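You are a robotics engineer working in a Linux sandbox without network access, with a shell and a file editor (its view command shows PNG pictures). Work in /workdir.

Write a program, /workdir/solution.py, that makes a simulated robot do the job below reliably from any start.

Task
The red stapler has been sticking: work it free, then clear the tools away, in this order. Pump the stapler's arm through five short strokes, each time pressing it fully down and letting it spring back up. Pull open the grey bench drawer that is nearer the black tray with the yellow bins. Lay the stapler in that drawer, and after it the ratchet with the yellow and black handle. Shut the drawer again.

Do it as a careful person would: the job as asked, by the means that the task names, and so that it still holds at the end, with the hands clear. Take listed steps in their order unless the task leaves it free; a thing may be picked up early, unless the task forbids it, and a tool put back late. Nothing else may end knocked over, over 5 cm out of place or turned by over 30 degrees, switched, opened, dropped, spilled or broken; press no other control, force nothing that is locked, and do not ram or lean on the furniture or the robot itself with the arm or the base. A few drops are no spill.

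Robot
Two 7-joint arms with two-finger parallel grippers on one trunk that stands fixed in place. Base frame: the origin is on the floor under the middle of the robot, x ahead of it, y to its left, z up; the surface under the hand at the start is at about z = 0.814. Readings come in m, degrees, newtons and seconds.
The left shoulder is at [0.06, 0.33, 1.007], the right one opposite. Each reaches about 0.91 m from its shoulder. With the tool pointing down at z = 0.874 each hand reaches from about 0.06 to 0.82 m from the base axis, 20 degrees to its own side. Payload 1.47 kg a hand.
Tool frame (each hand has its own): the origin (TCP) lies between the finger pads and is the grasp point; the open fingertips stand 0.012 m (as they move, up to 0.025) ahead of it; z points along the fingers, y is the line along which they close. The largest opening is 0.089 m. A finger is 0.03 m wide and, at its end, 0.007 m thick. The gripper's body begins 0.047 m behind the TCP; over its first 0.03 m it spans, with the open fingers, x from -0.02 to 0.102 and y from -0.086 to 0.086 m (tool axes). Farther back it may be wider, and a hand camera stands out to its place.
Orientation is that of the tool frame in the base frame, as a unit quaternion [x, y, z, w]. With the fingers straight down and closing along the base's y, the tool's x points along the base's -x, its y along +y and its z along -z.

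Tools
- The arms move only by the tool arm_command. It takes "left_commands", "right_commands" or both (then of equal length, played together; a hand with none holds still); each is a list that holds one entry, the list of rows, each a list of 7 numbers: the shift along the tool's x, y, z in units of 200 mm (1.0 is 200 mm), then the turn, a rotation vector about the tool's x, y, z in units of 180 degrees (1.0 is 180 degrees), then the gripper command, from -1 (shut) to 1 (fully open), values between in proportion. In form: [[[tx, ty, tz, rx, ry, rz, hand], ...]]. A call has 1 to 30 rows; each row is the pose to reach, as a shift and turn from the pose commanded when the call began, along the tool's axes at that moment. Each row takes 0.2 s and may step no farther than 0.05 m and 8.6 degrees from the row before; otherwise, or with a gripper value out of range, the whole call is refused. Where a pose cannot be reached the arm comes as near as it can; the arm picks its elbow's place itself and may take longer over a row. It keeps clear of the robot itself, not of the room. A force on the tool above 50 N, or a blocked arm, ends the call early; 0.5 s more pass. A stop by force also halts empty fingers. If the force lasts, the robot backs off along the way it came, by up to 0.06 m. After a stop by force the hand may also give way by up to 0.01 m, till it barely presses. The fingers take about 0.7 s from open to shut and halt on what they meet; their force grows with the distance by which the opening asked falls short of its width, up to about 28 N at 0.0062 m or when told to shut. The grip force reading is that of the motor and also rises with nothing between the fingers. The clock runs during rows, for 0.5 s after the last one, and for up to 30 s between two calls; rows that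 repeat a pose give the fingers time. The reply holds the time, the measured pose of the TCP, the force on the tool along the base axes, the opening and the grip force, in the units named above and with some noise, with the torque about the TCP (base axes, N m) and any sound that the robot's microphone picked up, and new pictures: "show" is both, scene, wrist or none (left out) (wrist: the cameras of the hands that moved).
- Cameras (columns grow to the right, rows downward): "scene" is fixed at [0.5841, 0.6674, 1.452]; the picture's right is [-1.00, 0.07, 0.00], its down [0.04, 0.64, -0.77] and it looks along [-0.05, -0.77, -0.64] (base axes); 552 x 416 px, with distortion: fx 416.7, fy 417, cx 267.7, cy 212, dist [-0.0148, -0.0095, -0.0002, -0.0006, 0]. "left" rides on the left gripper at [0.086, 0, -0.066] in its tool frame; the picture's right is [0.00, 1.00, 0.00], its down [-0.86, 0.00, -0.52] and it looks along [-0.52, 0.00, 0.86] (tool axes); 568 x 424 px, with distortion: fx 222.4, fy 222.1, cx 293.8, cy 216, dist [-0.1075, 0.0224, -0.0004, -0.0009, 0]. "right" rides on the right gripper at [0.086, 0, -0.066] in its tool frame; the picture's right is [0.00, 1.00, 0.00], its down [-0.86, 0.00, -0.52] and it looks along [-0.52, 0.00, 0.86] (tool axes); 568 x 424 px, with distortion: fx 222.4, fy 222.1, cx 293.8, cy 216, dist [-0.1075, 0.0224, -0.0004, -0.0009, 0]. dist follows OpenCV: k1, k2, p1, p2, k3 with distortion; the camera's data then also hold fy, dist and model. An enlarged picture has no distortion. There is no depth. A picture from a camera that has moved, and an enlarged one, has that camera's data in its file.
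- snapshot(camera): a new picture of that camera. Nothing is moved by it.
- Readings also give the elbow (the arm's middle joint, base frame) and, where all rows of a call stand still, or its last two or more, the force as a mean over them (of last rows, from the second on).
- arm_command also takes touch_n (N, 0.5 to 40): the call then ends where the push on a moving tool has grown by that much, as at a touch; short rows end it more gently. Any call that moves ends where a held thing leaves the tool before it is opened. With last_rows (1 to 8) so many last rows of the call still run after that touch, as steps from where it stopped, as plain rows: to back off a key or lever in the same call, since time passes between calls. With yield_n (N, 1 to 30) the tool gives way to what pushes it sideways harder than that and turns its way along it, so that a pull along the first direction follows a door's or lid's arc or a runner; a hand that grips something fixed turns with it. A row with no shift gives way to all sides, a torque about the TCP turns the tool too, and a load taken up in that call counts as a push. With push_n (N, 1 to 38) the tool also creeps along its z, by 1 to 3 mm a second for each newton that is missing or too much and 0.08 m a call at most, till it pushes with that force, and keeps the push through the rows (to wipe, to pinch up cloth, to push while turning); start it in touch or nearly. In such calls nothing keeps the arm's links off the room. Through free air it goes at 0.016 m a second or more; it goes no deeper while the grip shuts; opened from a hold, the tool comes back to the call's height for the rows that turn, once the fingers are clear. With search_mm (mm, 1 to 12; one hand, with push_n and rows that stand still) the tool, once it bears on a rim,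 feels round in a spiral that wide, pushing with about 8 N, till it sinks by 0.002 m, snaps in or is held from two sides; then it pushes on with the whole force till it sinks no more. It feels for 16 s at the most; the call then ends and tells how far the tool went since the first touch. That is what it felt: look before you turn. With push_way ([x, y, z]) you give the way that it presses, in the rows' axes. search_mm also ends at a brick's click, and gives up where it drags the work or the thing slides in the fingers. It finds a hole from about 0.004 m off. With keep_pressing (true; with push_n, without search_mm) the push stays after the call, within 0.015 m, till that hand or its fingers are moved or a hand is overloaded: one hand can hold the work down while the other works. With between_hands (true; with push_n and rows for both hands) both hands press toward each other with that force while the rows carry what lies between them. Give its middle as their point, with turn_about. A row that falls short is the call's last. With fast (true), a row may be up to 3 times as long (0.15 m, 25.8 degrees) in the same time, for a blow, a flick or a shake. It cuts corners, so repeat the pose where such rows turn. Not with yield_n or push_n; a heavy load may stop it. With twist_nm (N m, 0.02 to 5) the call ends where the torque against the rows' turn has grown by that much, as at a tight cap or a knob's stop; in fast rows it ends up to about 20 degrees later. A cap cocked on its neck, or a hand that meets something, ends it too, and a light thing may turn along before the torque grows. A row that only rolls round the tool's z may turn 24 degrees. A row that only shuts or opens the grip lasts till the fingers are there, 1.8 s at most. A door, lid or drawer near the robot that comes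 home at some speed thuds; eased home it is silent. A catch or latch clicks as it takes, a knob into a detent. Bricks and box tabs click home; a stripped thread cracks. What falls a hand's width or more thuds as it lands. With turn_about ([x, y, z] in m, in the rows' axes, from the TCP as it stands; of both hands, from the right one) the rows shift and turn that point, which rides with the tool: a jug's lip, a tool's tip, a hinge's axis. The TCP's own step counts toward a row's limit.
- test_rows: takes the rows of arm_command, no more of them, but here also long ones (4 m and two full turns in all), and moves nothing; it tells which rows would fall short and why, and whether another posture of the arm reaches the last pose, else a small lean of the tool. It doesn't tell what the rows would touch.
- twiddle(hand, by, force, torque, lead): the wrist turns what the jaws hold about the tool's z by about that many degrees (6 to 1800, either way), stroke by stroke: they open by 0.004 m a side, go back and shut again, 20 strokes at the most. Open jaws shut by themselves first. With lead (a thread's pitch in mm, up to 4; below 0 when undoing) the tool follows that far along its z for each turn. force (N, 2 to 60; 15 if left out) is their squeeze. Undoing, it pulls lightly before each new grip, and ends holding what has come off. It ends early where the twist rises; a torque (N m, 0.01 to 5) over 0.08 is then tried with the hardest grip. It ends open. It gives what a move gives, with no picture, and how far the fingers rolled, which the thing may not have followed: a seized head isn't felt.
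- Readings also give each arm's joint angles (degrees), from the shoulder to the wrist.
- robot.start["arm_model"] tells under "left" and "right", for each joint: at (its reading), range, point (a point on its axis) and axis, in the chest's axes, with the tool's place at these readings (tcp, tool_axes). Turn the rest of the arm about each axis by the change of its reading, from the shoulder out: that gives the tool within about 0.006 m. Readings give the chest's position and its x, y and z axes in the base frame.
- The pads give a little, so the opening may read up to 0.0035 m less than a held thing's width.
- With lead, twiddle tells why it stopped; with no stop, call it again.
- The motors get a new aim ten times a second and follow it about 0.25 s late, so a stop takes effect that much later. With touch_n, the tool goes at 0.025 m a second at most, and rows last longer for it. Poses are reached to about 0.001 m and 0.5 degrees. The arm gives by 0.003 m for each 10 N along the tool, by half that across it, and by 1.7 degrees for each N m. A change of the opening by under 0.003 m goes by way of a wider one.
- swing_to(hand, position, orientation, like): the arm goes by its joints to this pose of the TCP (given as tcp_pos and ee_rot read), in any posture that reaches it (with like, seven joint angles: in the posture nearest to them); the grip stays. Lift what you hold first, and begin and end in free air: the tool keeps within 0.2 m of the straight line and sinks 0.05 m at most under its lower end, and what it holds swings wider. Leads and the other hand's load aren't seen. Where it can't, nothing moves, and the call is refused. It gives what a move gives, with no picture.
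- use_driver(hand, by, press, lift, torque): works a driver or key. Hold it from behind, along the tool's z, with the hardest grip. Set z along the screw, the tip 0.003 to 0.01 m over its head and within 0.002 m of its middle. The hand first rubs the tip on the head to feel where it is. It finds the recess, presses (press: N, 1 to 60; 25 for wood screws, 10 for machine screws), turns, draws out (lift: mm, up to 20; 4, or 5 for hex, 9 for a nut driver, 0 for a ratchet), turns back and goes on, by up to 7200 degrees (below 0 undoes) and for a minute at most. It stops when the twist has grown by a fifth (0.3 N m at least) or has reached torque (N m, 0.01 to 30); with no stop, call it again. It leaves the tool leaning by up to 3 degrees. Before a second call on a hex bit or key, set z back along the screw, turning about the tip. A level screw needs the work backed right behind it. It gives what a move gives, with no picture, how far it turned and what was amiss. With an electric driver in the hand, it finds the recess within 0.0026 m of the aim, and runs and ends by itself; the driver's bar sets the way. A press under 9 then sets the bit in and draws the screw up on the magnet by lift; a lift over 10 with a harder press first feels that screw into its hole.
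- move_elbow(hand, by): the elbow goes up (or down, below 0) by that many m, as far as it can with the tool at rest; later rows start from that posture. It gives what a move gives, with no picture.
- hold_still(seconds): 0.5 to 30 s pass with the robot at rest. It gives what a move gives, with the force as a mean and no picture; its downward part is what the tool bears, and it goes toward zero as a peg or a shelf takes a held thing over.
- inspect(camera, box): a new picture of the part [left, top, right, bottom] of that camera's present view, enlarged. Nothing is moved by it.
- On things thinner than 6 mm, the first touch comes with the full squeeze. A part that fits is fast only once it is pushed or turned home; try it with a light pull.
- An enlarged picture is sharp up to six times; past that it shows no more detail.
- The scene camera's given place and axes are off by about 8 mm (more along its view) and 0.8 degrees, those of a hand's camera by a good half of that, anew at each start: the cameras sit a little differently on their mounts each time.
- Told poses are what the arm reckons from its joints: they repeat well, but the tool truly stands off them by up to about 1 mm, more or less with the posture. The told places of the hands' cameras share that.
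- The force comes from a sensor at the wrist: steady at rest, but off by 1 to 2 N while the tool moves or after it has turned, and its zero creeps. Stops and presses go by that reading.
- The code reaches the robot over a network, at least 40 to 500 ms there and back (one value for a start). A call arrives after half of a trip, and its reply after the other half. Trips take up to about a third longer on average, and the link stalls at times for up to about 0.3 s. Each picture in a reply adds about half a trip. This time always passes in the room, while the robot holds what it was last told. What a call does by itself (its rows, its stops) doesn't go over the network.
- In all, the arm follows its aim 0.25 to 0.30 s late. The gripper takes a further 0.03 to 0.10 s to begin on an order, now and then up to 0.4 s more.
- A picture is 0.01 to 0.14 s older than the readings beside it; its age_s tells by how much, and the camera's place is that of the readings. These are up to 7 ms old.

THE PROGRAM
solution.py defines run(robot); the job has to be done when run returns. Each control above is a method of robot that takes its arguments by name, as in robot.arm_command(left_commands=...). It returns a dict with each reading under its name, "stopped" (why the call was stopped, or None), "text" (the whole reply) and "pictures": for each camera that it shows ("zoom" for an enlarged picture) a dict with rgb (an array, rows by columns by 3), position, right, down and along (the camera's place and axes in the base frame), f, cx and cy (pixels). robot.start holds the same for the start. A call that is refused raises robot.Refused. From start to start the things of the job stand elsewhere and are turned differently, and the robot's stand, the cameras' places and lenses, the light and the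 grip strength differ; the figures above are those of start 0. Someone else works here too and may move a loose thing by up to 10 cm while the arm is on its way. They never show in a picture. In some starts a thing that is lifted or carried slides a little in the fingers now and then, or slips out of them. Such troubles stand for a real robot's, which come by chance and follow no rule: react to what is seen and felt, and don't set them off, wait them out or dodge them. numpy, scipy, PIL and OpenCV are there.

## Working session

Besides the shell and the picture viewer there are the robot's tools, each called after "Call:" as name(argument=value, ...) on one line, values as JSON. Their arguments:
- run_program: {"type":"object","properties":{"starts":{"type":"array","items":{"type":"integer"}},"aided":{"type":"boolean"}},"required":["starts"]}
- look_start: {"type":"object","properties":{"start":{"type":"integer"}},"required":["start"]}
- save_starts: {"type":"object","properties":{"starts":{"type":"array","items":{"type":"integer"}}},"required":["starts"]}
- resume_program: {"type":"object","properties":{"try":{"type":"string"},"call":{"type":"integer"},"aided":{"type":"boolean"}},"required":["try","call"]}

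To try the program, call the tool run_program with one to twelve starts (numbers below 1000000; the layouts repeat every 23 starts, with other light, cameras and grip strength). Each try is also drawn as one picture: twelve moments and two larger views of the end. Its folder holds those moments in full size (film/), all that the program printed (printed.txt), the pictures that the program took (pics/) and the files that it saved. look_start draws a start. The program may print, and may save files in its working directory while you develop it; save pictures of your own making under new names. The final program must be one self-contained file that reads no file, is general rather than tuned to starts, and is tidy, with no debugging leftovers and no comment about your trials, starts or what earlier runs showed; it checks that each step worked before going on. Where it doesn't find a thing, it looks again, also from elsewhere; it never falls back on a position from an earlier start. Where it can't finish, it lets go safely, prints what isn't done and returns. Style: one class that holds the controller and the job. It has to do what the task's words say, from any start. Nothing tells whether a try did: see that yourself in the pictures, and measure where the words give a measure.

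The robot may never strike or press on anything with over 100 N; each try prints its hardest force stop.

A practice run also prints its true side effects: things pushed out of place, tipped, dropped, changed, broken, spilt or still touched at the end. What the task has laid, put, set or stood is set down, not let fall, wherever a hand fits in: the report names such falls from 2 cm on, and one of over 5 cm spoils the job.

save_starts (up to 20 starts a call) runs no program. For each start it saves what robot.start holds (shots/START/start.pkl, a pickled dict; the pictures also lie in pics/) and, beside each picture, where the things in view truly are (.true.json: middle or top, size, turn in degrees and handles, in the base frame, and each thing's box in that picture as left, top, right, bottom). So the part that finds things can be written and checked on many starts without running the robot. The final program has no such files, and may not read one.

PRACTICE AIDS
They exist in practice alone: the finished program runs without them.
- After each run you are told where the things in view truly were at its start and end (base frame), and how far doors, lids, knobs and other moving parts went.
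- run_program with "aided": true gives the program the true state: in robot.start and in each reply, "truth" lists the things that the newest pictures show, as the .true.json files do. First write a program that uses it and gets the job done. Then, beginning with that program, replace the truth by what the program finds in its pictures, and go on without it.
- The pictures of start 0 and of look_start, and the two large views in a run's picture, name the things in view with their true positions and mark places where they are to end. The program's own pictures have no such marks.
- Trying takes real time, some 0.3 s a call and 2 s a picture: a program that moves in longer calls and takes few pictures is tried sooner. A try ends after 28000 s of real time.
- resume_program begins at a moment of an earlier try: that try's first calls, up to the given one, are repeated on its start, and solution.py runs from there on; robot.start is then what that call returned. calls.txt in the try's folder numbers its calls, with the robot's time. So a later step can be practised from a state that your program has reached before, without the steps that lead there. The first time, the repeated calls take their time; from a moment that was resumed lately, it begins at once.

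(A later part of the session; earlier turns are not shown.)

```bash
cd /workdir && cat src/a_head.py src/b_robot.py
```

```text
"""Pump the red stapler five times, then shut it and the ratchet away in the bench drawer.

Things on the bench are given in the bench frame: its origin is on the floor under the middle
of the shut drawer's handle, u runs along the front edge away from the yellow bins, n points
out of the bench and z up. The frame itself, like the tools, is found with a hand camera.
"""
import itertools
from collections import Counter, namedtuple

import cv2
import numpy as np
from scipy import ndimage
from scipy.optimize import least_squares
from scipy.spatial.transform import Rotation

X, Y, UP = np.eye(3)

# The robot (m, radians). Seen from the front of the bench, the tools lie to the right of the drawer.
TOOL_HAND, OTHER_HAND = "right", "left"
UPPER_ARM, FOREARM = 0.2977, 0.3512
UPPER_CRANK, FORE_CRANK = np.radians([10.16, 12.75])
WRIST_OFFSET, TOOL_LENGTH, FULL_OPENING = 0.076, 0.247, 0.089
HAND_CAMERA = np.array([0.086, 0.0, -0.066])
HOVER = 0.07
ROBOT_PLATE, COLUMN_RADIUS = np.array([[-0.12, -0.456, 0.68], [0.176, 0.456, 0.745]]), 0.14

# The bench and its fittings (bench frame); boxes are [low corner, high corner].
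TOP_Z, FRONT_N = 0.826, -0.047
TRAVEL_Z, SWING_Z = TOP_Z + 0.10, TOP_Z + 0.21
MAT_FRONT, MAT_BACK, MAT_SIDE = -0.068, -0.761, -0.471
SCALE = np.array([[-0.116, -0.354, TOP_Z], [0.184, -0.084, 0.900]])
LANE = -0.18  # where a tool can pass the scale and leave the bench top over the open drawer
FITTINGS = [
    SCALE,
    [[-0.84, -0.40, TOP_Z], [-0.527, -0.13, 0.941]],   # yellow bins
    [[0.20, -0.38, TOP_Z], [0.42, -0.07, 0.96]],       # blue bin
    [[-1.10, -0.80, TOP_Z], [-0.86, -0.62, 1.19]],     # tablet stand
]
CARCASS = [
    [[-1.10, -0.79, 0.754], [1.20, FRONT_N, TOP_Z]],
    [[-1.10, -0.79, 0.0], [-0.25, FRONT_N, 0.76]],
    [[0.25, -0.79, 0.0], [1.20, -0.035, 0.76]],
]

# The drawer, as it stands when shut.
HANDLE_Z, HANDLE_THICK, HANDLE_OPENING = 0.700, 0.012, 0.032
PANEL_OUT, PANEL_IN, PANEL_HALF, RIM_Z = -0.037, -0.056, 0.245, 0.745
FLOOR_Z, FLOOR_HALF, NEARLY_SHUT, WIDE_OPEN = 0.649, 0.227, 0.008, 0.348
MAP_CORNER, MAP_CELL = np.array([-0.24, -0.18]), 0.002

Pose = namedtuple("Pose", "p R")

# A tool's own frame has x along it (to the stapler's nose, to the ratchet's head) and z up from
# what it lies on. Its grips are places along x, the nearest to its centre of mass first.
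Kind = namedtuple("Kind", "name size grip_width grip_height grips")
STAPLER = Kind("stapler", (0.150, 0.038, 0.058), 0.038, 0.022, (-0.006, 0.007, -0.019, 0.02, -0.032))
RATCHET = Kind("ratchet", (0.200, 0.034, 0.032), 0.016, 0.016, (0.037,))
COLLAR, COLLAR_WIDTH = -0.009, 0.022  # the yellow band where the ratchet's handle begins

# Cross-sections of the stapler's red cap (x, half width, bottom, top), and the spot on it to press.
CAP = [(-0.0719, 0.0116, 0.0277, 0.0389), (-0.0670, 0.0170, 0.0271, 0.0409), (-0.0302, 0.0175, 0.0270, 0.0525),
       (0.0049, 0.0190, 0.0345, 0.0569), (0.0398, 0.0176, 0.0389, 0.0585), (0.0614, 0.0160, 0.0431, 0.0572),
       (0.0679, 0.0082, 0.0439, 0.0546)]
HINGE, FULL_DIP = np.array([-0.06, 0.0, 0.024]), np.radians(9)
PRESS_SPOT, STROKE, STROKES = np.array([0.041, 0.0, 0.057]), 0.015, 5
STOP_FORCE = 9  # N, well over what the arm's spring pushes back with
SIDE_GRIPS = (0.049, 0.044, 0.039, 0.034)  # openings for a stapler on its side, from its middle to its hinge

# Where a tool lies: its middle over the surface under it (bench frame), its heading, its roll about x,
# how far the stapler's arm is down, and how steeply the ratchet slopes down to its head.
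Place = namedtuple("Place", "p yaw roll dip pitch", defaults=(0.0, 0.0, 0.0))

# A pose of the hand in a tool's own frame, with the opening that the fingers come with.
Grip = namedtuple("Grip", "p R opening")


def dot(a, b):
    return np.einsum("...i,...i", a, b)


def unit(v):
    return v / np.maximum(np.sqrt(dot(v, v)), 1e-9)[..., None]


def turn(axis, angle):
    """Rotation matrices about an axis, for one angle or for many (radians)."""
    vectors = np.asarray(angle, float)[..., None] * axis
    return Rotation.from_rotvec(vectors.reshape(-1, 3)).as_matrix().reshape(vectors.shape + (3,))


def wrap(angle):
    return (angle + np.pi) % (2 * np.pi) - np.pi


def combos(*values):
    """Every combination of the given values, as one array for each argument."""
    return np.array(list(itertools.product(*values)), float).T


def box_distance(points, box):
    """Signed distance from points to an upright box."""
    beyond = np.array([np.abs(values - (low + high) / 2) - (high - low) / 2
                       for values, low, high in zip(np.moveaxis(points, -1, 0), *box)])
    return np.linalg.norm(np.maximum(beyond, 0), axis=0) + np.minimum(beyond.max(axis=0), 0)


def size_as_it_lies(kind, roll):
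    length, width, height = kind.size
    return np.array([length, height, width] if roll else kind.size)


def box_points(kind, roll):
    """Points along the long edges of the box round a tool, in its own frame."""
    return combos(np.linspace(-0.5, 0.5, 7), (-0.5, 0.5), (0, 1)).T * size_as_it_lies(kind, roll)


def placed(points, place):
    """Points of a tool's own frame in the bench frame, for one place or for many."""
    return place.p[..., None, :] + points @ turn(UP, -np.asarray(place.yaw))


def in_drawer(place):
    return place.p[2] < FLOOR_Z + 0.15


def apart(a, b):
    """How far a tool has moved between two places; infinite if it has rolled or the first is unknown."""
    if a is None or a.roll != b.roll:
        return np.inf
    return np.linalg.norm(a.p - b.p) + 0.04 * abs(wrap(a.yaw - b.yaw))


class Job:
    """The robot's controller and the job that it does."""

    class Trouble(Exception):
        """A step did not work out."""

    def __init__(self, robot):
        self.robot = robot
        self.state = dict(robot.start)
        chest = np.array(robot.start["chest position"])
        self.arms = robot.start["arm_model"]
        self.shoulder = {hand: chest + arm["point"][0] for hand, arm in self.arms.items()}
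        self.opening = {hand: FULL_OPENING for hand in self.arms}
        self.mount = {hand: np.zeros(6) for hand in self.arms}
        self.bench = None
        self.drawer = 0.0
        self.pull = None
        self.handle_bias = {}
        self.floor_map = None
        self.places = {}
        self.trust = {}
        self.lost_heading = {}
        self.hidden_at = None
        self.nudges = []
        self.lifts = Counter()
        self.misses = 0
        self.strokes = 0

    # ------------------------------------------------------------------ frames and reach

    def to_bench(self, points):
        return (np.asarray(points, float) - self.bench.p) @ self.bench.R

    def to_base(self, points):
        return np.asarray(points, float) @ self.bench.R.T + self.bench.p

    def posture(self, hand, poses):
        """Elbow-up postures for tool poses: joint angles, spare reach, elbow and wrist places."""
        shoulder = self.shoulder[hand]
        p, R = poses.p.reshape(-1, 1, 3), poses.R.reshape(-1, 1, 3, 3)
        z = R[..., 2]
        roll = np.radians(np.arange(-164, 165, 8.0))[None]
        offset = np.cos(roll)[..., None] * R[..., 0] - np.sin(roll)[..., None] * R[..., 1]
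        wrist = p - TOOL_LENGTH * z - WRIST_OFFSET * offset - shoulder
        span = np.sqrt(dot(wrist, wrist))
        out = unit(wrist * [1, 1, 0])

        def corner(beside, opposite):
            return np.arccos(np.clip((beside**2 + span**2 - opposite**2) / (2 * beside * span), -1, 1))

        def leaning(angle):
            return np.sin(angle)[..., None] * out + np.cos(angle)[..., None] * UP

        slope = np.arccos(wrist[..., 2] / span)
        upper = slope - corner(UPPER_ARM, FOREARM)
        fore = slope + corner(FOREARM, UPPER_ARM) + FORE_CRANK
        fore_axis, hinge, side = leaning(fore), np.cross(offset, z), np.cross(UP, out)
        twist = np.arctan2(dot(np.cross(side, hinge), fore_axis), dot(side, hinge))
        misfit = np.abs(np.arctan2(dot(fore_axis, hinge), dot(fore_axis, offset)))
        best = np.arange(len(span)), np.argmin(misfit + 0.05 * np.abs(twist), axis=1)
        joints = np.degrees(np.stack(np.broadcast_arrays(
            np.arctan2(out[..., 1], out[..., 0]), upper - UPPER_CRANK, 0.0, fore - upper + UPPER_CRANK,
            twist, np.arccos(np.clip(dot(fore_axis, z), -1, 1)), roll), axis=-1)[best])
        sound = ((misfit[best] < 0.17) & (joints[:, 3] < 160) & (np.abs(joints[:, 4]) < 150)
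                 & (joints[:, 5] > 10) & (np.linalg.norm(wrist[best][:, :2], axis=1) > 0.12))
        joints[:, ::2] *= np.sign(self.arms[hand]["axis"][0][2])
        spare = np.where(sound, UPPER_ARM + FOREARM - span[best], -1.0)
        return joints, spare, shoulder + UPPER_ARM * leaning(upper)[best], shoulder + wrist[best]

    @staticmethod
    def tip_ahead(opening):
        """How far the fingertips stand ahead of the TCP at an opening."""
        return 0.025 - 0.013 * (opening / FULL_OPENING) ** 3

    def hand_balls(self, opening):
        """Balls (x, y, z, radius) in the tool frame that cover the hand; the fingers' twelve come first."""
        tip, half = self.tip_ahead(opening), opening / 2
        fourfold = [(0.013, half + 0.0035, tip - 0.0035, 0.0035), (0.010, half + 0.007, tip - 0.017, 0.007),
                    (0.006, half + 0.008, tip - 0.045, 0.011), (0.014, 0.042, -0.057, 0.011),
                    (0.006, 0.026 + 0.92 * half, tip - 0.056 - 0.1 * half, 0.011),
                    (0.006, 0.044 + 0.83 * half, tip - 0.066 - 0.2 * half, 0.009)]
        twofold = [(0, 0.016, -0.073, 0.030), (0, 0.022, -0.115, 0.036)]
        single = [(-0.040, 0, -0.100, 0.028), (0.092, 0, -0.082, 0.023), (0.060, 0, -0.105, 0.012),
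                  (0, 0, -0.165, 0.054), (0, 0, -0.220, 0.044), (0, 0, -0.265, 0.046)]
        return np.array([(a * x, b * y, z, r) for x, y, z, r in fourfold for a in (-1, 1) for b in (-1, 1)]
                        + [(x, b * y, z, r) for x, y, z, r in twofold for b in (-1, 1)] + single)

    @staticmethod
    def drawer_walls(out):
        return [[[-PANEL_HALF, out + PANEL_IN, 0.62], [PANEL_HALF, out + PANEL_OUT, RIM_Z]],
                [[-FLOOR_HALF - 0.01, -0.5, 0.62], [-FLOOR_HALF, out + PANEL_IN, RIM_Z - 0.005]],
                [[FLOOR_HALF, -0.5, 0.62], [FLOOR_HALF + 0.01, out + PANEL_IN, RIM_Z - 0.005]]]

    def clearance(self, points, drawer):
        """Distances from bench points to the robot's plate, the drawer and all that is fixed but the bench top."""
        gaps = box_distance(self.to_base(points), ROBOT_PLATE)
        for box in FITTINGS + CARCASS[1:] + self.drawer_walls(drawer):
            gaps = np.minimum(gaps, box_distance(points, box))
        return gaps

    def distance_to(self, kind, points):
        place = self.places[kind]
        size = size_as_it_lies(kind, place.roll)
        return box_distance((points - place.p) @ (turn(UP, place.yaw) @ turn(Y, place.pitch)),
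                            [size * [-0.5, -0.5, 0], size * [0.5, 0.5, 0.95]])

    def assess(self, hand, poses, opening, drawer=None, touching=None, holding=None):
        """For tool poses: joint angles, spare reach, and the room between the arm and what is around it."""
        joints, spare, elbow, wrist = self.posture(hand, poses)
        balls = self.hand_balls(opening)
        centres = poses.p.reshape(-1, 1, 3) + balls[:, :3] @ poses.R.reshape(-1, 3, 3).transpose(0, 2, 1)
        forearm = wrist[:, None] + np.linspace(0, 1, 4)[:, None] * (elbow - wrist)[:, None]
        centres = self.to_bench(np.concatenate([centres, forearm], axis=1))
        finger = np.arange(centres.shape[1]) < 12
        gaps = np.minimum(self.clearance(centres, self.drawer if drawer is None else drawer),
                          box_distance(centres, CARCASS[0]) + 0.03 * (finger & (centres[..., 2] > TOP_Z)))
        for other in self.arms.keys() - {hand}:
            beside = centres - self.to_bench(self.shoulder[other])
            gaps = np.minimum(gaps, np.hypot(beside[..., 0], beside[..., 1]) - COLUMN_RADIUS)
        for kind in self.places.keys() - {holding}:
            gaps = np.minimum(gaps, self.distance_to(kind, centres) + 0.06 * finger * (kind is touching))
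        return joints, spare, (gaps - np.r_[balls[:, 3], 0.075, 0.075, 0.075, 0.06]).min(1)

    def hand_at(self, place, grip, lift=0.0):
        """The hand's pose for a grip on a tool at one place, or at many."""
        p = placed(np.asarray(grip.p)[..., None, :], place)[..., 0, :]
        return Pose(self.to_base(p + lift * UP), self.bench.R @ turn(UP, place.yaw) @ grip.R)

    # ------------------------------------------------------------------ moving

    def call(self, control, **arguments):
        reply = getattr(self.robot, control)(**arguments)
        self.state.update(reply)
        return reply

    def pose(self, hand):
        return Pose(np.array(self.state[hand + "_tcp_pos"], float),
                    Rotation.from_quat(self.state[hand + "_ee_rot"]).as_matrix())

    def width(self, hand):
        return self.state[hand + "_grip_width"]

    def force(self, hand):
        return np.array(self.state[hand + "_force"], float)

    def follow(self, hand, poses, **options):
        """Send tool poses as rows, one each, till they are done or a call is stopped."""
        grip = float(np.clip(2 * self.opening[hand] / FULL_OPENING - 1, -1, 1))
        poses = list(poses)
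        while True:
            here = self.pose(hand)
            poses = self.line(here, poses[0], 0.045)[:-1][:20] + poses
            rows = [[*((pose.p - here.p) @ here.R / 0.2).tolist(),
                     *(Rotation.from_matrix(here.R.T @ pose.R).as_rotvec() / np.pi).tolist(), grip]
                    for pose in poses[:30]]
            rows = list(itertools.takewhile(lambda row: np.linalg.norm(row[3:6]) < 0.9, rows))
            reply = self.call("arm_command", **{hand + "_commands": [rows]}, **options)
            poses = poses[len(rows):]
            if reply["stopped"] or not poses:
                return reply

    @staticmethod
    def line(start, end, step):
        """Evenly spaced poses after start, up to end."""
        swivel = Rotation.from_matrix(end.R @ start.R.T).as_rotvec()
        count = int(max(np.linalg.norm(end.p - start.p) / step, np.linalg.norm(swivel) / np.radians(8))) + 1
        return [Pose(start.p + part * (end.p - start.p), turn(swivel, part) @ start.R)
                for part in np.arange(1, count + 1) / count]

    def move(self, hand, goal, step=0.03, **options):
        return self.follow(hand, self.line(self.pose(hand), goal, step), **options)

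    def shift(self, hand, by, step=0.03, **options):
        here = self.pose(hand)
        return self.move(hand, Pose(here.p + by, here.R), step, **options)

    def set_fingers(self, hand, opening):
        self.opening[hand] = opening
        return self.follow(hand, [self.pose(hand)] * 2)

    def is_at(self, hand, goal, within=0.006):
        here = self.pose(hand)
        return (np.linalg.norm(here.p - goal.p) < within
                and Rotation.from_matrix(here.R @ goal.R.T).magnitude() < np.radians(3))

    def passable(self, hand, poses):
        """Whether the arm can run through these poses in one posture, clear of what is around it."""
        joints, spare, room = self.assess(hand, Pose(*map(np.array, zip(*poses))), self.opening[hand])
        joints = np.vstack([self.state[hand + "_joint angles"], joints])
        return (spare.min() > -0.002 and room.min() > min(0.012, room[0], room[-1]) - 0.002
                and np.abs(np.diff(joints, axis=0)).max() < 60)

    def aloft(self, hand, pose, height):
        """The pose raised to a height, and drawn in toward the shoulder as far as reach asks."""
        inward = unit((self.shoulder[hand] - pose.p) * [1, 1, 0])
        places = pose.p + max(height - pose.p[2], 0) * UP + np.arange(0, 0.2, 0.01)[:, None] * inward
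        return Pose(places[np.argmax(self.posture(hand, Pose(places, pose.R))[1] > 0.002)], pose.R)

    def swing_over(self, hand, goal):
        """Take the empty hand to a pose by a high swing, which also sets the elbow upright."""
        here = self.pose(hand)
        if here.p[2] < SWING_Z:
            self.move(hand, self.aloft(hand, here, TRAVEL_Z))
            self.move(hand, self.aloft(hand, here, SWING_Z))
        above = self.aloft(hand, goal, SWING_Z)
        self.call("swing_to", hand=hand, position=above.p.tolist(), like=self.posture(hand, above)[0][0].tolist(),
                  orientation=Rotation.from_matrix(above.R).as_quat().tolist())
        if goal.p[2] < SWING_Z:
            self.move(hand, self.aloft(hand, goal, TRAVEL_Z))
            self.move(hand, goal)

    def travel(self, hand, goal):
        """Take the empty hand to a pose: straight over the tools where it can, else by a high swing."""
        here = self.pose(hand)
        low = TRAVEL_Z if np.linalg.norm((goal.p - here.p)[:2]) > 0.04 else 0.0
        corners = [here, self.aloft(hand, here, low), self.aloft(hand, goal, low), goal]
        poses = [pose for a, b in zip(corners, corners[1:]) for pose in self.line(a, b, 0.035)]
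        if self.bench is not None and self.passable(hand, poses):
            self.follow(hand, poses)
        if not self.is_at(hand, goal, 0.012):
            self.swing_over(hand, goal)
        if not self.is_at(hand, goal) and not self.state["stopped"]:
            self.move(hand, goal)
        if not self.is_at(hand, goal, 0.012):
            raise self.Trouble(f"the {hand} hand did not get where it was sent")

    def park(self, hand):
        side = np.sign(self.shoulder[hand][1])
        self.travel(hand, Pose(self.shoulder[hand] + [0.27, 0.19 * side, 0.10],
                               turn(UP, 0.6 * side) @ turn(X, np.pi)))

    # ------------------------------------------------------------------ pictures

    @staticmethod
    def camera_pose(target, distance, heading, slant, roll):
        """Tool poses that put a point in the part of the hand camera's view that the fingers leave free."""
        sight = turn(UP, heading) @ turn(Y, -slant) @ turn(UP, roll) @ turn(X, np.pi)
        R = sight @ turn(Y, np.radians(17))
        return Pose(target - np.asarray(distance)[..., None] * sight[..., 2] - R @ HAND_CAMERA, R)

    def look_at(self, hand, target, distance, slant=0.0, roll=0.0, veer=0.0):
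        """Take a picture of a bench point from as near to the asked view (degrees) as the arm allows."""
        target = self.to_base(target)
        away = target - self.shoulder[hand]
        slants, rolls, veers, ranges = combos(range(-20, 61, 5), range(-90, 91, 15), (0, veer / 2, veer),
                                              distance * np.array([0.85, 1, 1.2, 1.5]))
        poses = self.camera_pose(target, ranges, np.arctan2(away[1], away[0]) + np.radians(veers),
                                 np.radians(slants), np.radians(rolls))
        _, spare, room = self.assess(hand, poses, FULL_OPENING)
        cost = (np.abs(slants - slant) + 0.4 * np.abs(rolls - roll) + 0.4 * np.abs(veers - veer)
                + 60 * np.abs(ranges / distance - 1))
        cost[(spare < 0.01) | (room < 0.03) | (poses.p[:, 2] < TRAVEL_Z)] = np.inf
        if np.isinf(cost.min()):
            raise self.Trouble("no place to look from")
        self.travel(hand, Pose(poses.p[cost.argmin()], poses.R[cost.argmin()]))
        if self.opening[hand] < FULL_OPENING:
            self.set_fingers(hand, FULL_OPENING)
        return self.picture(hand)

    def picture(self, hand):
        """A hand camera's picture, with the ray of each pixel and a mask of what the hand leaves in view."""
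        view = dict(self.call("snapshot", camera=hand)["pictures"][hand], hand=hand)
        rows, columns = np.indices(view["rgb"].shape[:2])
        pixels = np.stack([columns, rows], axis=-1).astype(np.float32)
        lens = np.array([[view["f"], 0, view["cx"]], [0, view.get("fy", view["f"]), view["cy"]], [0, 0, 1]])
        flat = cv2.undistortPoints(pixels.reshape(-1, 1, 2), lens, np.array(view.get("dist", np.zeros(5)), float))
        view["rays"] = np.dstack([flat.reshape(pixels.shape), np.ones(rows.shape)])

        tool, half, tip = self.pose(hand), self.width(hand) / 2, self.tip_ahead(self.width(hand))
        finger = [(x, half + y, tip + z) for x in (-0.017, 0.017)
                  for y, z in ((-0.002, 0.002), (0.011, 0.002), (0.022, -0.047), (-0.002, -0.047))]
        palm = [(0.016, y, z) for y, z in ((half, tip - 0.045), (half + 0.022, tip - 0.045), (0.078, -0.046),
                                           (0.078, -0.07), (0, -0.07), (0, -0.04))]
        hidden = np.zeros(rows.shape, np.uint8)
        for part, side in itertools.product((finger, palm), (1, -1)):
            corners = self.project(view, tool.p + (np.array(part) * [1, side, 1]) @ tool.R.T)
            cv2.fillConvexPoly(hidden, cv2.convexHull(corners.astype(np.int32)), 1)
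        view["free"] = hidden == 0
        return view

    def camera(self, view):
        """Where the camera stood for a picture, corrected by what is known of its mount."""
        axes = np.column_stack([view["right"], view["down"], view["along"]])
        error = self.mount[view["hand"]]
        return Pose(view["position"] + axes @ error[:3], axes @ turn(error[3:], 1.0))

    def project(self, view, points):
        """The pixels (column, row) at which base-frame points show."""
        camera = self.camera(view)
        local = (points - camera.p) @ camera.R
        x, y = np.moveaxis(np.clip(local[..., :2] / np.maximum(local[..., 2:], 1e-3), -4, 4), -1, 0)
        k1, k2, p1, p2, k3 = view.get("dist", np.zeros(5))
        r2 = np.minimum(x * x + y * y, 4.0)
        radial = 1 + r2 * (k1 + r2 * (k2 + r2 * k3))
        x, y = x * radial + 2 * p1 * x * y + p2 * (r2 + 2 * x * x), y * radial + p1 * (r2 + 2 * y * y) + 2 * p2 * x * y
        return np.stack([view["f"] * x + view["cx"], view.get("fy", view["f"]) * y + view["cy"]], axis=-1)

    def on_level(self, view, rays, height):
        """Where camera rays meet a level plane, in the bench frame."""
        camera = self.camera(view)
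        rays = rays @ camera.R.T
        return self.to_bench(camera.p + rays * (height - camera.p[2]) / np.minimum(rays[..., 2:], -1e-3))

    @staticmethod
    def sample(image, pixels):
        """An image's values at a 2-D array of pixels; zero outside of it."""
        return cv2.remap(np.asarray(image, np.float32), pixels.astype(np.float32), None, cv2.INTER_LINEAR)

    @staticmethod
    def brightness(view):
        return np.log(view["rgb"].mean(axis=2) + 8.0)

    @staticmethod
    def yellow(view):
        """How yellow each pixel is, from 0 to 1."""
        r, g, b = np.moveaxis(cv2.GaussianBlur(view["rgb"].astype(np.float32), (0, 0), 0.7), -1, 0)
        return np.clip(4 * (g - b - 0.8 * np.abs(r - g)) / (g + 40) - 0.2, 0, 1)

    @staticmethod
    def red(view):
        """Which pixels are red; faint reflections beside a stronger red are left out."""
        r, g, b = np.moveaxis(cv2.GaussianBlur(view["rgb"].astype(np.float32), (0, 0), 0.7), -1, 0)
        strength = (r - g) * ((r - g > 0.22 * r + 8) & (np.abs(g - b) < 0.33 * (r - g) + 2))
        return strength > 0.4 * ndimage.maximum_filter(strength, 15)
```

```bash
cd /workdir && cat src/c_bench.py src/d_tools.py
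```

```text
    # ------------------------------------------------------------------ finding the bench

    def spot_bench(self, view):
        """The best match (score, frame) for the mat's corner: two bright rails, the yellow bins behind one."""
        cell = 0.005
        grid = np.stack(np.meshgrid(*[np.arange(-170, 171) * cell] * 2, [0.0], indexing="ij"), axis=-1)[:, :, 0]
        middle = np.array([*view["position"][:2], TOP_Z])
        layers = np.dstack([self.brightness(view), self.yellow(view), view["free"]])
        from_above = self.sample(layers, self.project(view, middle + grid))

        def mean_over(layer, us, ns):
            """For each place of the mat's corner, the mean of a layer over a rectangle of the bench."""
            size = [max(1, round((high - low) / cell)) for low, high in (us, ns)]
            offset = np.round([(MAT_SIDE - np.mean(us)) / cell, (MAT_FRONT - np.mean(ns)) / cell])
            return ndimage.shift(ndimage.uniform_filter(layer, size, mode="constant"), offset, order=0)

        best = 0.0, None
        for angle in np.radians(np.arange(0, 180, 1.5)):
            axes = turn(UP, angle)
            light, yellow, seen = np.moveaxis(self.sample(from_above, (grid @ axes.T)[..., 1::-1] / cell + 170), -1, 0)
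            seen = ndimage.minimum_filter(seen, 3) > 0.99
            rise_u, rise_n = [np.clip(4 * slope, -1, 1) * seen for slope in np.gradient(light)]
            front = mean_over(rise_n, (MAT_SIDE, 0.05), (MAT_FRONT, MAT_FRONT))
            side = mean_over(-rise_u, (MAT_SIDE, MAT_SIDE), (-0.60, -0.14))
            back = mean_over(-rise_n, (MAT_SIDE, 0.05), (MAT_BACK, MAT_BACK))
            rough = mean_over(np.hypot(rise_u, rise_n), (MAT_SIDE + 0.01, -0.15), (-0.60, MAT_FRONT - 0.01))
            bins = mean_over(yellow * seen, (-0.85, -0.55), (-0.40, -0.14))
            rails = front + side + np.minimum(front, side) + 0.5 * back
            score = (rails - 3 * rough) * (0.6 + np.minimum(2 * bins, 0.4))
            peak = np.unravel_index(score.argmax(), score.shape)
            if score[peak] > best[0]:
                best = score[peak], Pose(middle + axes @ (grid[peak] - [MAT_SIDE, MAT_FRONT, TOP_Z]), axes)
        return best

    def mat_edges(self, view, reach):
        """Rays to the mat's edges, sought this far from where they should be: (rays, outward, distance) each."""
        light = np.dstack([view["rgb"].mean(axis=2), view["free"]])
        across = np.linspace(-reach, reach, 61)
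        edges = []
        for outward, level, along, span in [(Y, MAT_FRONT, X, (-0.46, 0.20)), (-Y, -MAT_BACK, X, (-0.46, 0.20)),
                                            (-X, -MAT_SIDE, Y, (-0.68, -0.145))]:
            line = outward * level + TOP_Z * UP + np.arange(*span, 0.01)[:, None] * along
            pixels = self.project(view, self.to_base(line[:, None] + across[:, None] * outward))
            profile, seen = np.moveaxis(self.sample(light, pixels), -1, 0)
            dark = np.median(profile[:, :10], axis=1, keepdims=True)
            bright = profile.max(axis=1, keepdims=True)
            step = np.argmax(profile > (dark + bright) / 2, axis=1)
            good = (seen.min(1) > 0.99) & (bright[:, 0] > 1.35 * dark[:, 0] + 10) & (step > 8) & (step < 54)
            rays = self.sample(view["rays"], pixels)[np.arange(len(step)), step]
            edges.append((rays[good], outward, level))
        return edges

    def place_bench(self, x, y, angle):
        self.bench = Pose(np.array([x, y, 0.0]), turn(UP, angle))

    def fit_bench(self, views):
        """Fit the bench frame and the camera's mount to the mat's edges; gives the count of points that agree."""
        hand = views[0]["hand"]
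        spread = np.r_[[0.005] * 3, np.radians([0.4] * 3), 0.3]

        def misfits(guess, edges):
            self.place_bench(*guess[:3])
            self.mount[hand] = guess[3:9] * spread[:6]
            parts = []
            for view, rays, outward, level in edges:
                points = self.on_level(view, rays, TOP_Z)
                sight = self.to_base(points) - view["position"]
                pixel = dot(sight, sight) / -sight[:, 2] / view["f"] / np.linalg.norm(rays, axis=1)
                parts.append(((points @ outward - level) / pixel - guess[9] * spread[6]) / 0.4)
            return np.concatenate(parts + [np.repeat(guess[3:] / 2, 16)])

        guess = np.r_[self.bench.p[:2], np.arctan2(self.bench.R[1, 0], self.bench.R[0, 0]),
                      self.mount[hand] / spread[:6], 0.0]
        for reach in (0.022, 0.008):
            edges = [(view, *edge) for view in views for edge in self.mat_edges(view, reach)]
            guess = least_squares(misfits, guess, loss="cauchy", f_scale=150 * reach, args=(edges,),
                                  x_scale=np.r_[0.004, 0.004, 0.01, np.ones(7)]).x
            agreeing = np.abs(misfits(guess, edges)[:-16 * 7]) < 2
        return agreeing.sum()

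    def survey(self):
        """Find the bench frame, and the tools if they show."""
        self.bench = None
        self.park(OTHER_HAND)
        for x, y in ((0.70, -0.28), (0.58, -0.55), (0.70, 0.0), (0.40, -0.70), (0.50, -0.30)):
            heading = np.arctan2(y - self.shoulder[TOOL_HAND][1], x)
            self.travel(TOOL_HAND, self.camera_pose(np.array([x, y, TOP_Z]), 0.48, heading, np.radians(10), 0.0))
            views = [self.picture(TOOL_HAND)]
            score, self.bench = self.spot_bench(views[0])
            if score > 1.45 and self.fit_bench(views) > 60:
                views += [self.look_at(TOOL_HAND, [u, n, TOP_Z], *sight) for u, n, *sight in (
                    (-0.33, -0.33, 0.42, 0, -70), (-0.36, -0.16, 0.24, 0, 0), (-0.20, -0.05, 0.36, 10, 70))]
                if self.fit_bench(views) > 200:
                    for view, kind in itertools.product(views, (STAPLER, RATCHET)):
                        self.recognise(view, kind)
                    return
            self.bench, self.mount[TOOL_HAND] = None, np.zeros(6)
        raise self.Trouble("the bench is nowhere to be seen")

    # ------------------------------------------------------------------ finding the tools

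    def bears(self, point):
        """Whether the bench top, the scale or the open drawer has a surface at this bench point."""
        u, n, z = point
        if z == FLOOR_Z:
            return abs(u) < FLOOR_HALF and -0.14 < n < self.drawer + PANEL_IN
        on_scale = box_distance(np.array([u, n]), SCALE[:, :2]) < 0
        return -0.53 < u < 0.3 and -0.78 < n < FRONT_N + 0.01 and on_scale == (z > TOP_Z)

    @staticmethod
    def cap_points(roll, dip):
        """Points on the stapler's red cap, with the stapler upright or rolled onto a side."""
        angle = np.arange(16) * np.pi / 8
        c, s = [np.sign(wave) * np.sqrt(np.abs(wave)) for wave in (np.cos(angle), np.sin(angle))]
        points = np.vstack([np.column_stack([np.full(16, x), half * c, (low + high + (high - low) * s) / 2])
                            for x, half, low, high in CAP])
        points = (points - HINGE) @ turn(Y, dip).T + HINGE
        return (points - STAPLER.size * UP / 2) @ turn(X, roll).T + size_as_it_lies(STAPLER, roll) * UP / 2

    def fit_cap(self, view, known, outline, start):
        """Lay the stapler's cap over an outline, trusting only the known pixels; gives (misfit in m, place)."""
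        camera = self.camera(view)
        ways = turn(UP, np.arange(24) * np.pi / 12)[:, :2, 0].T
        distance = np.linalg.norm(self.to_base(start.p) - camera.p)
        facing = Rotation.align_vectors([unit(outline).mean(axis=0)], [UP])[0].as_matrix()
        rays = outline @ facing
        extent = (rays[:, :2] / rays[:, 2:] @ ways).max(axis=0)
        cap = self.cap_points(start.roll, start.dip)

        def laid(guess):
            points = self.to_base(cap @ turn(UP, guess[2]).T + [*guess[:2], start.p[2]])
            return points, self.sample(known, self.project(view, points[None]))[0] > 0.5

        def misfits(guess):
            points, shown = laid(guess)
            local = (points - camera.p) @ camera.R @ facing
            spans = local[:, :2] / np.maximum(local[:, 2:], 1e-3) @ ways
            gaps = distance * (extent - spans.max(axis=0))
            return np.where(shown[spans.argmax(axis=0)] | (gaps > 0), gaps, 0.15 * gaps)

        fit = least_squares(misfits, [*start.p[:2], start.yaw], loss="soft_l1", f_scale=0.001,
                            x_scale=[0.01, 0.01, 0.15], max_nfev=25)
        misfit = np.abs(fit.fun).mean() if laid(fit.x)[1].mean() > 0.45 else np.inf
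        return misfit, start._replace(p=np.r_[fit.x[:2], start.p[2]], yaw=wrap(fit.x[2]))

    def stapler_matches(self, view, height):
        """Places on one level at which the stapler explains a red patch: (misfit, place), good below 1."""
        mask = cv2.morphologyEx(self.red(view).astype(np.uint8), cv2.MORPH_OPEN, np.ones((3, 3), np.uint8))
        glare = (view["rgb"][..., 0] > 190) & (view["rgb"][..., 0] >= view["rgb"][..., 1]) & (view["rgb"][..., 2] > 140)
        known = (view["free"] & ~glare | mask).astype(np.float32)
        for contour in cv2.findContours(mask, cv2.RETR_EXTERNAL, cv2.CHAIN_APPROX_NONE)[0]:
            hull = cv2.convexHull(contour)
            outline = view["rays"][hull[:, 0, 1], hull[:, 0, 0]]
            flat = self.on_level(view, outline, height + 0.045)[:, :2]
            centre, sides, angle = cv2.minAreaRect(flat.astype(np.float32))
            if not (0.075 < max(sides) < 0.26 and min(sides) > 0.012 and self.bears([*centre, height])):
                continue
            inside = cv2.fillConvexPoly(np.zeros_like(mask), hull, 1) > 0
            if mask[inside].sum() < 0.72 * known[inside].sum():
                continue
            yaw = np.radians(angle + 90 * (sides[1] > sides[0]))
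            for half_turn in (0, np.pi):
                for lie in ((0.0, 0.0), (0.0, FULL_DIP), (np.pi / 2, 0.0), (-np.pi / 2, 0.0)):
                    start = Place(np.r_[centre, height], yaw + half_turn, *lie)
                    misfit, place = self.fit_cap(view, known, outline, start)
                    yield misfit / 0.0025 + 0.15 * any(lie), place

    def ratchet_matches(self, view, height):
        """Places on one level at which the ratchet explains the picture: (misfit, place), good below 1."""
        layers = np.dstack([self.yellow(view), self.brightness(view), view["free"]]).astype(np.float32)

        def look_up(points):
            points = np.concatenate([points, np.full(points.shape[:2] + (1,), height + 0.018)], axis=2)
            return np.moveaxis(self.sample(layers, self.project(view, self.to_base(points))), -1, 0)

        def under(guesses, x, y):
            """The layers at points of the ratchet, for each guess (u, n, yaw)."""
            c, s = np.cos(guesses[:, 2:]), np.sin(guesses[:, 2:])
            return look_up(guesses[:, None, :2] + np.stack([c * x - s * y, s * x + c * y], axis=-1))

        x, y = combos(np.arange(-0.1085, 0.012, 0.003), np.arange(-0.0195, 0.02, 0.003))
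        end = (x < -0.083) & (np.hypot((x + 0.086) / 0.0155, y / 0.015) < 1)
        collar = (np.abs(x - COLLAR) < 0.013) & (np.abs(y) < 0.012)
        rubber = (np.abs(x + 0.052) < 0.027) & (np.abs(y) < 0.011)

        def as_before(guesses):
            """What the handle's end counts for when it is out of view: more, the nearer to the last place."""
            if RATCHET not in self.places:
                return 0.0
            moved = np.linalg.norm(guesses[:, None, :2] - self.places[RATCHET].p[:2], axis=-1)
            turned = np.abs(wrap(guesses[:, 2:] - self.places[RATCHET].yaw))
            return (moved < 0.03) * (turned < 0.3) * (0.77 - 0.7 * turned)

        def likeness(guesses):
            yellow, light, seen = under(guesses, x, y)

            def mean(values, where):
                return (values * seen * where).sum(1, keepdims=True) / ((seen * where).sum(1, keepdims=True) + 1e-6)

            product = np.clip((mean(light, end | collar) - mean(light, rubber)) / 0.2, 0, 1)
            for band, zone, unseen in ((end, x < -0.052, as_before(guesses)), (collar, x > -0.052, 0.0)):
                a, b = yellow - mean(yellow, zone), band - mean(band, zone)
                match = mean(a * b, zone) / np.sqrt((mean(a * a, zone) + 0.003) * mean(b * b, zone) + 1e-9)
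                product *= np.where(seen[:, band].mean(1, keepdims=True) > 0.4, np.maximum(match, 0), unseen)
            return np.sqrt(product[:, 0])

        def round_head(guess):
            angle, radius = combos(np.arange(24) * np.pi / 12, np.arange(0.011, 0.0225, 0.001))
            _, light, seen = under(guess[None], 0.083 + radius * np.cos(angle), radius * np.sin(angle))
            contrast = np.percentile(np.ptp(light.reshape(24, -1), axis=1), 25)
            return min(contrast / 0.5, 1) if seen.mean() > 0.8 else 0.5

        cells = np.stack(np.meshgrid(np.arange(-0.56, 0.32, 0.003), np.arange(-0.80, 0.32, 0.003)), axis=-1)
        yellow = look_up(cells)[0]
        spots = cv2.GaussianBlur(yellow, (0, 0), 2) - cv2.GaussianBlur(yellow, (0, 0), 6)
        for spot in cells[(spots > 0.15) & (spots == ndimage.maximum_filter(spots, 7))]:
            if not self.bears([*spot, height]):
                continue
            yaws = np.radians(np.arange(0, 360, 5.0))
            guesses = np.column_stack([spot - COLLAR * turn(UP, yaws)[:, :2, 0], yaws])
            scores = likeness(guesses)
            for size in (0.003, 0.003, 0.0015, 0.0007) if scores.max() > 0.3 else ():
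                guesses = guesses[scores.argmax()] + size * combos((-1, 0, 1), (-1, 0, 1), (-24, -12, 0, 12, 24)).T
                scores = likeness(guesses)
            best = guesses[scores.argmax()]
            misfit = (1 - scores.max()) / 0.34 + 0.6 * (1 - round_head(best))
            yield misfit, Place(np.r_[best[:2], height], wrap(best[2]))

    def recognise(self, view, kind):
        """Note where a picture shows a tool to lie; gives that place, or None.

        Some views can't tell which way round it lies, so earlier ones count too, as does how it left the hand."""
        def alike(a, b):
            return b is not None and a.roll == b.roll and abs(wrap(a.yaw - b.yaw)) < 0.5

        def doubt(place):
            turned_round = np.cos(place.yaw - self.lost_heading.get(kind, place.yaw)) < 0
            return 0.2 * turned_round - self.trust.get(kind, 0) * alike(place, self.places.get(kind))

        match = self.stapler_matches if kind is STAPLER else self.ratchet_matches
        levels = (TOP_Z, FLOOR_Z, SCALE[1, 2]) if self.lifts[kind] else (TOP_Z,)
        ranked = [(misfit + doubt(place), misfit, place) for height in levels for misfit, place in match(view, height)]
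        rank, misfit, best = min(ranked, key=lambda entry: entry[0], default=(0, np.inf, None))
        if misfit >= 1:
            return None
        self.trust[kind] = min([0.6] + [other - rank for other, _, place in ranked if not alike(place, best)])
        self.places[kind] = best
        return best

    def look_closely(self, kind):
        """Look at a tool where it was last seen, from other sides if need be; gives its place, or None."""
        place = self.places[kind]
        away = place.p - self.to_bench(self.shoulder[TOOL_HAND])
        across = np.degrees(wrap(2 * (place.yaw - np.arctan2(away[1], away[0])) + np.pi) / 2)
        sights = [(0.24, 35, -0.65 * across, across), (0.26, 0, 0, 0), (0.30, 20, 60, 0)]
        for sight in sights[kind is RATCHET:]:
            if self.recognise(self.look_at(TOOL_HAND, place.p + 0.016 * UP, *sight), kind):
                return self.places[kind]
        return None

    def search(self, kind):
        """Look for a tool at its last place, then all over the mat and in the drawer; gives its place, or None."""
        if kind in self.places and self.look_closely(kind):
            return self.places[kind]
        targets = [[u, n, TOP_Z] for u, n in ((-0.32, -0.2), (-0.32, -0.52), (-0.1, -0.2), (-0.05, -0.5))]
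        if self.lifts[kind]:
            targets.insert(1, [-0.06, self.drawer / 2 - 0.06, FLOOR_Z])
        for roll, target in itertools.product((0, 70), targets):
            self.places.pop(kind, None)
            if self.recognise(self.look_at(TOOL_HAND, target, 0.36, 10, roll), kind) and self.look_closely(kind):
                return self.places[kind]
        self.places.pop(kind, None)
        return None

    def find(self, kind):
        """Where a tool lies now. One that has slipped from the hand may lean on something in the drawer."""
        place = self.search(kind)
        if self.lifts[kind] and (place is None or kind is RATCHET and in_drawer(place)):
            cloud = self.colour_cloud(kind)
            place = kind is RATCHET and self.ratchet_aslant(cloud) or place
            if place is None:
                self.tip_over(cloud[cloud[:, 2] > RIM_Z - 0.03])
        if place is None:
            raise self.Trouble(f"the {kind.name} is nowhere to be seen")
        self.places[kind] = place
        return place

    def line_up(self, kind, grip, lift):
        """Hover over a grip on a tool, till a picture from there shows that the hand is over it.

        If the tool doesn't show from there, it has to be seen a second time at that place from elsewhere."""
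        for within in (0.004, 0.005, 0.007, 0.010):
            before, trust = self.places[kind], self.trust[kind]
            self.travel(TOOL_HAND, self.hand_at(before, grip, lift))
            now = self.recognise(self.picture(TOOL_HAND), kind)
            if apart(now, before) < within:
                self.trust[kind] = max(self.trust[kind], trust)
                return now
            if apart(now, before) > 0.025:
                break
        if now is None and apart(self.hidden_at, before) < 0.005:
            return before
        self.hidden_at = before
        raise self.Trouble(f"the {kind.name} is no longer where it was")
```

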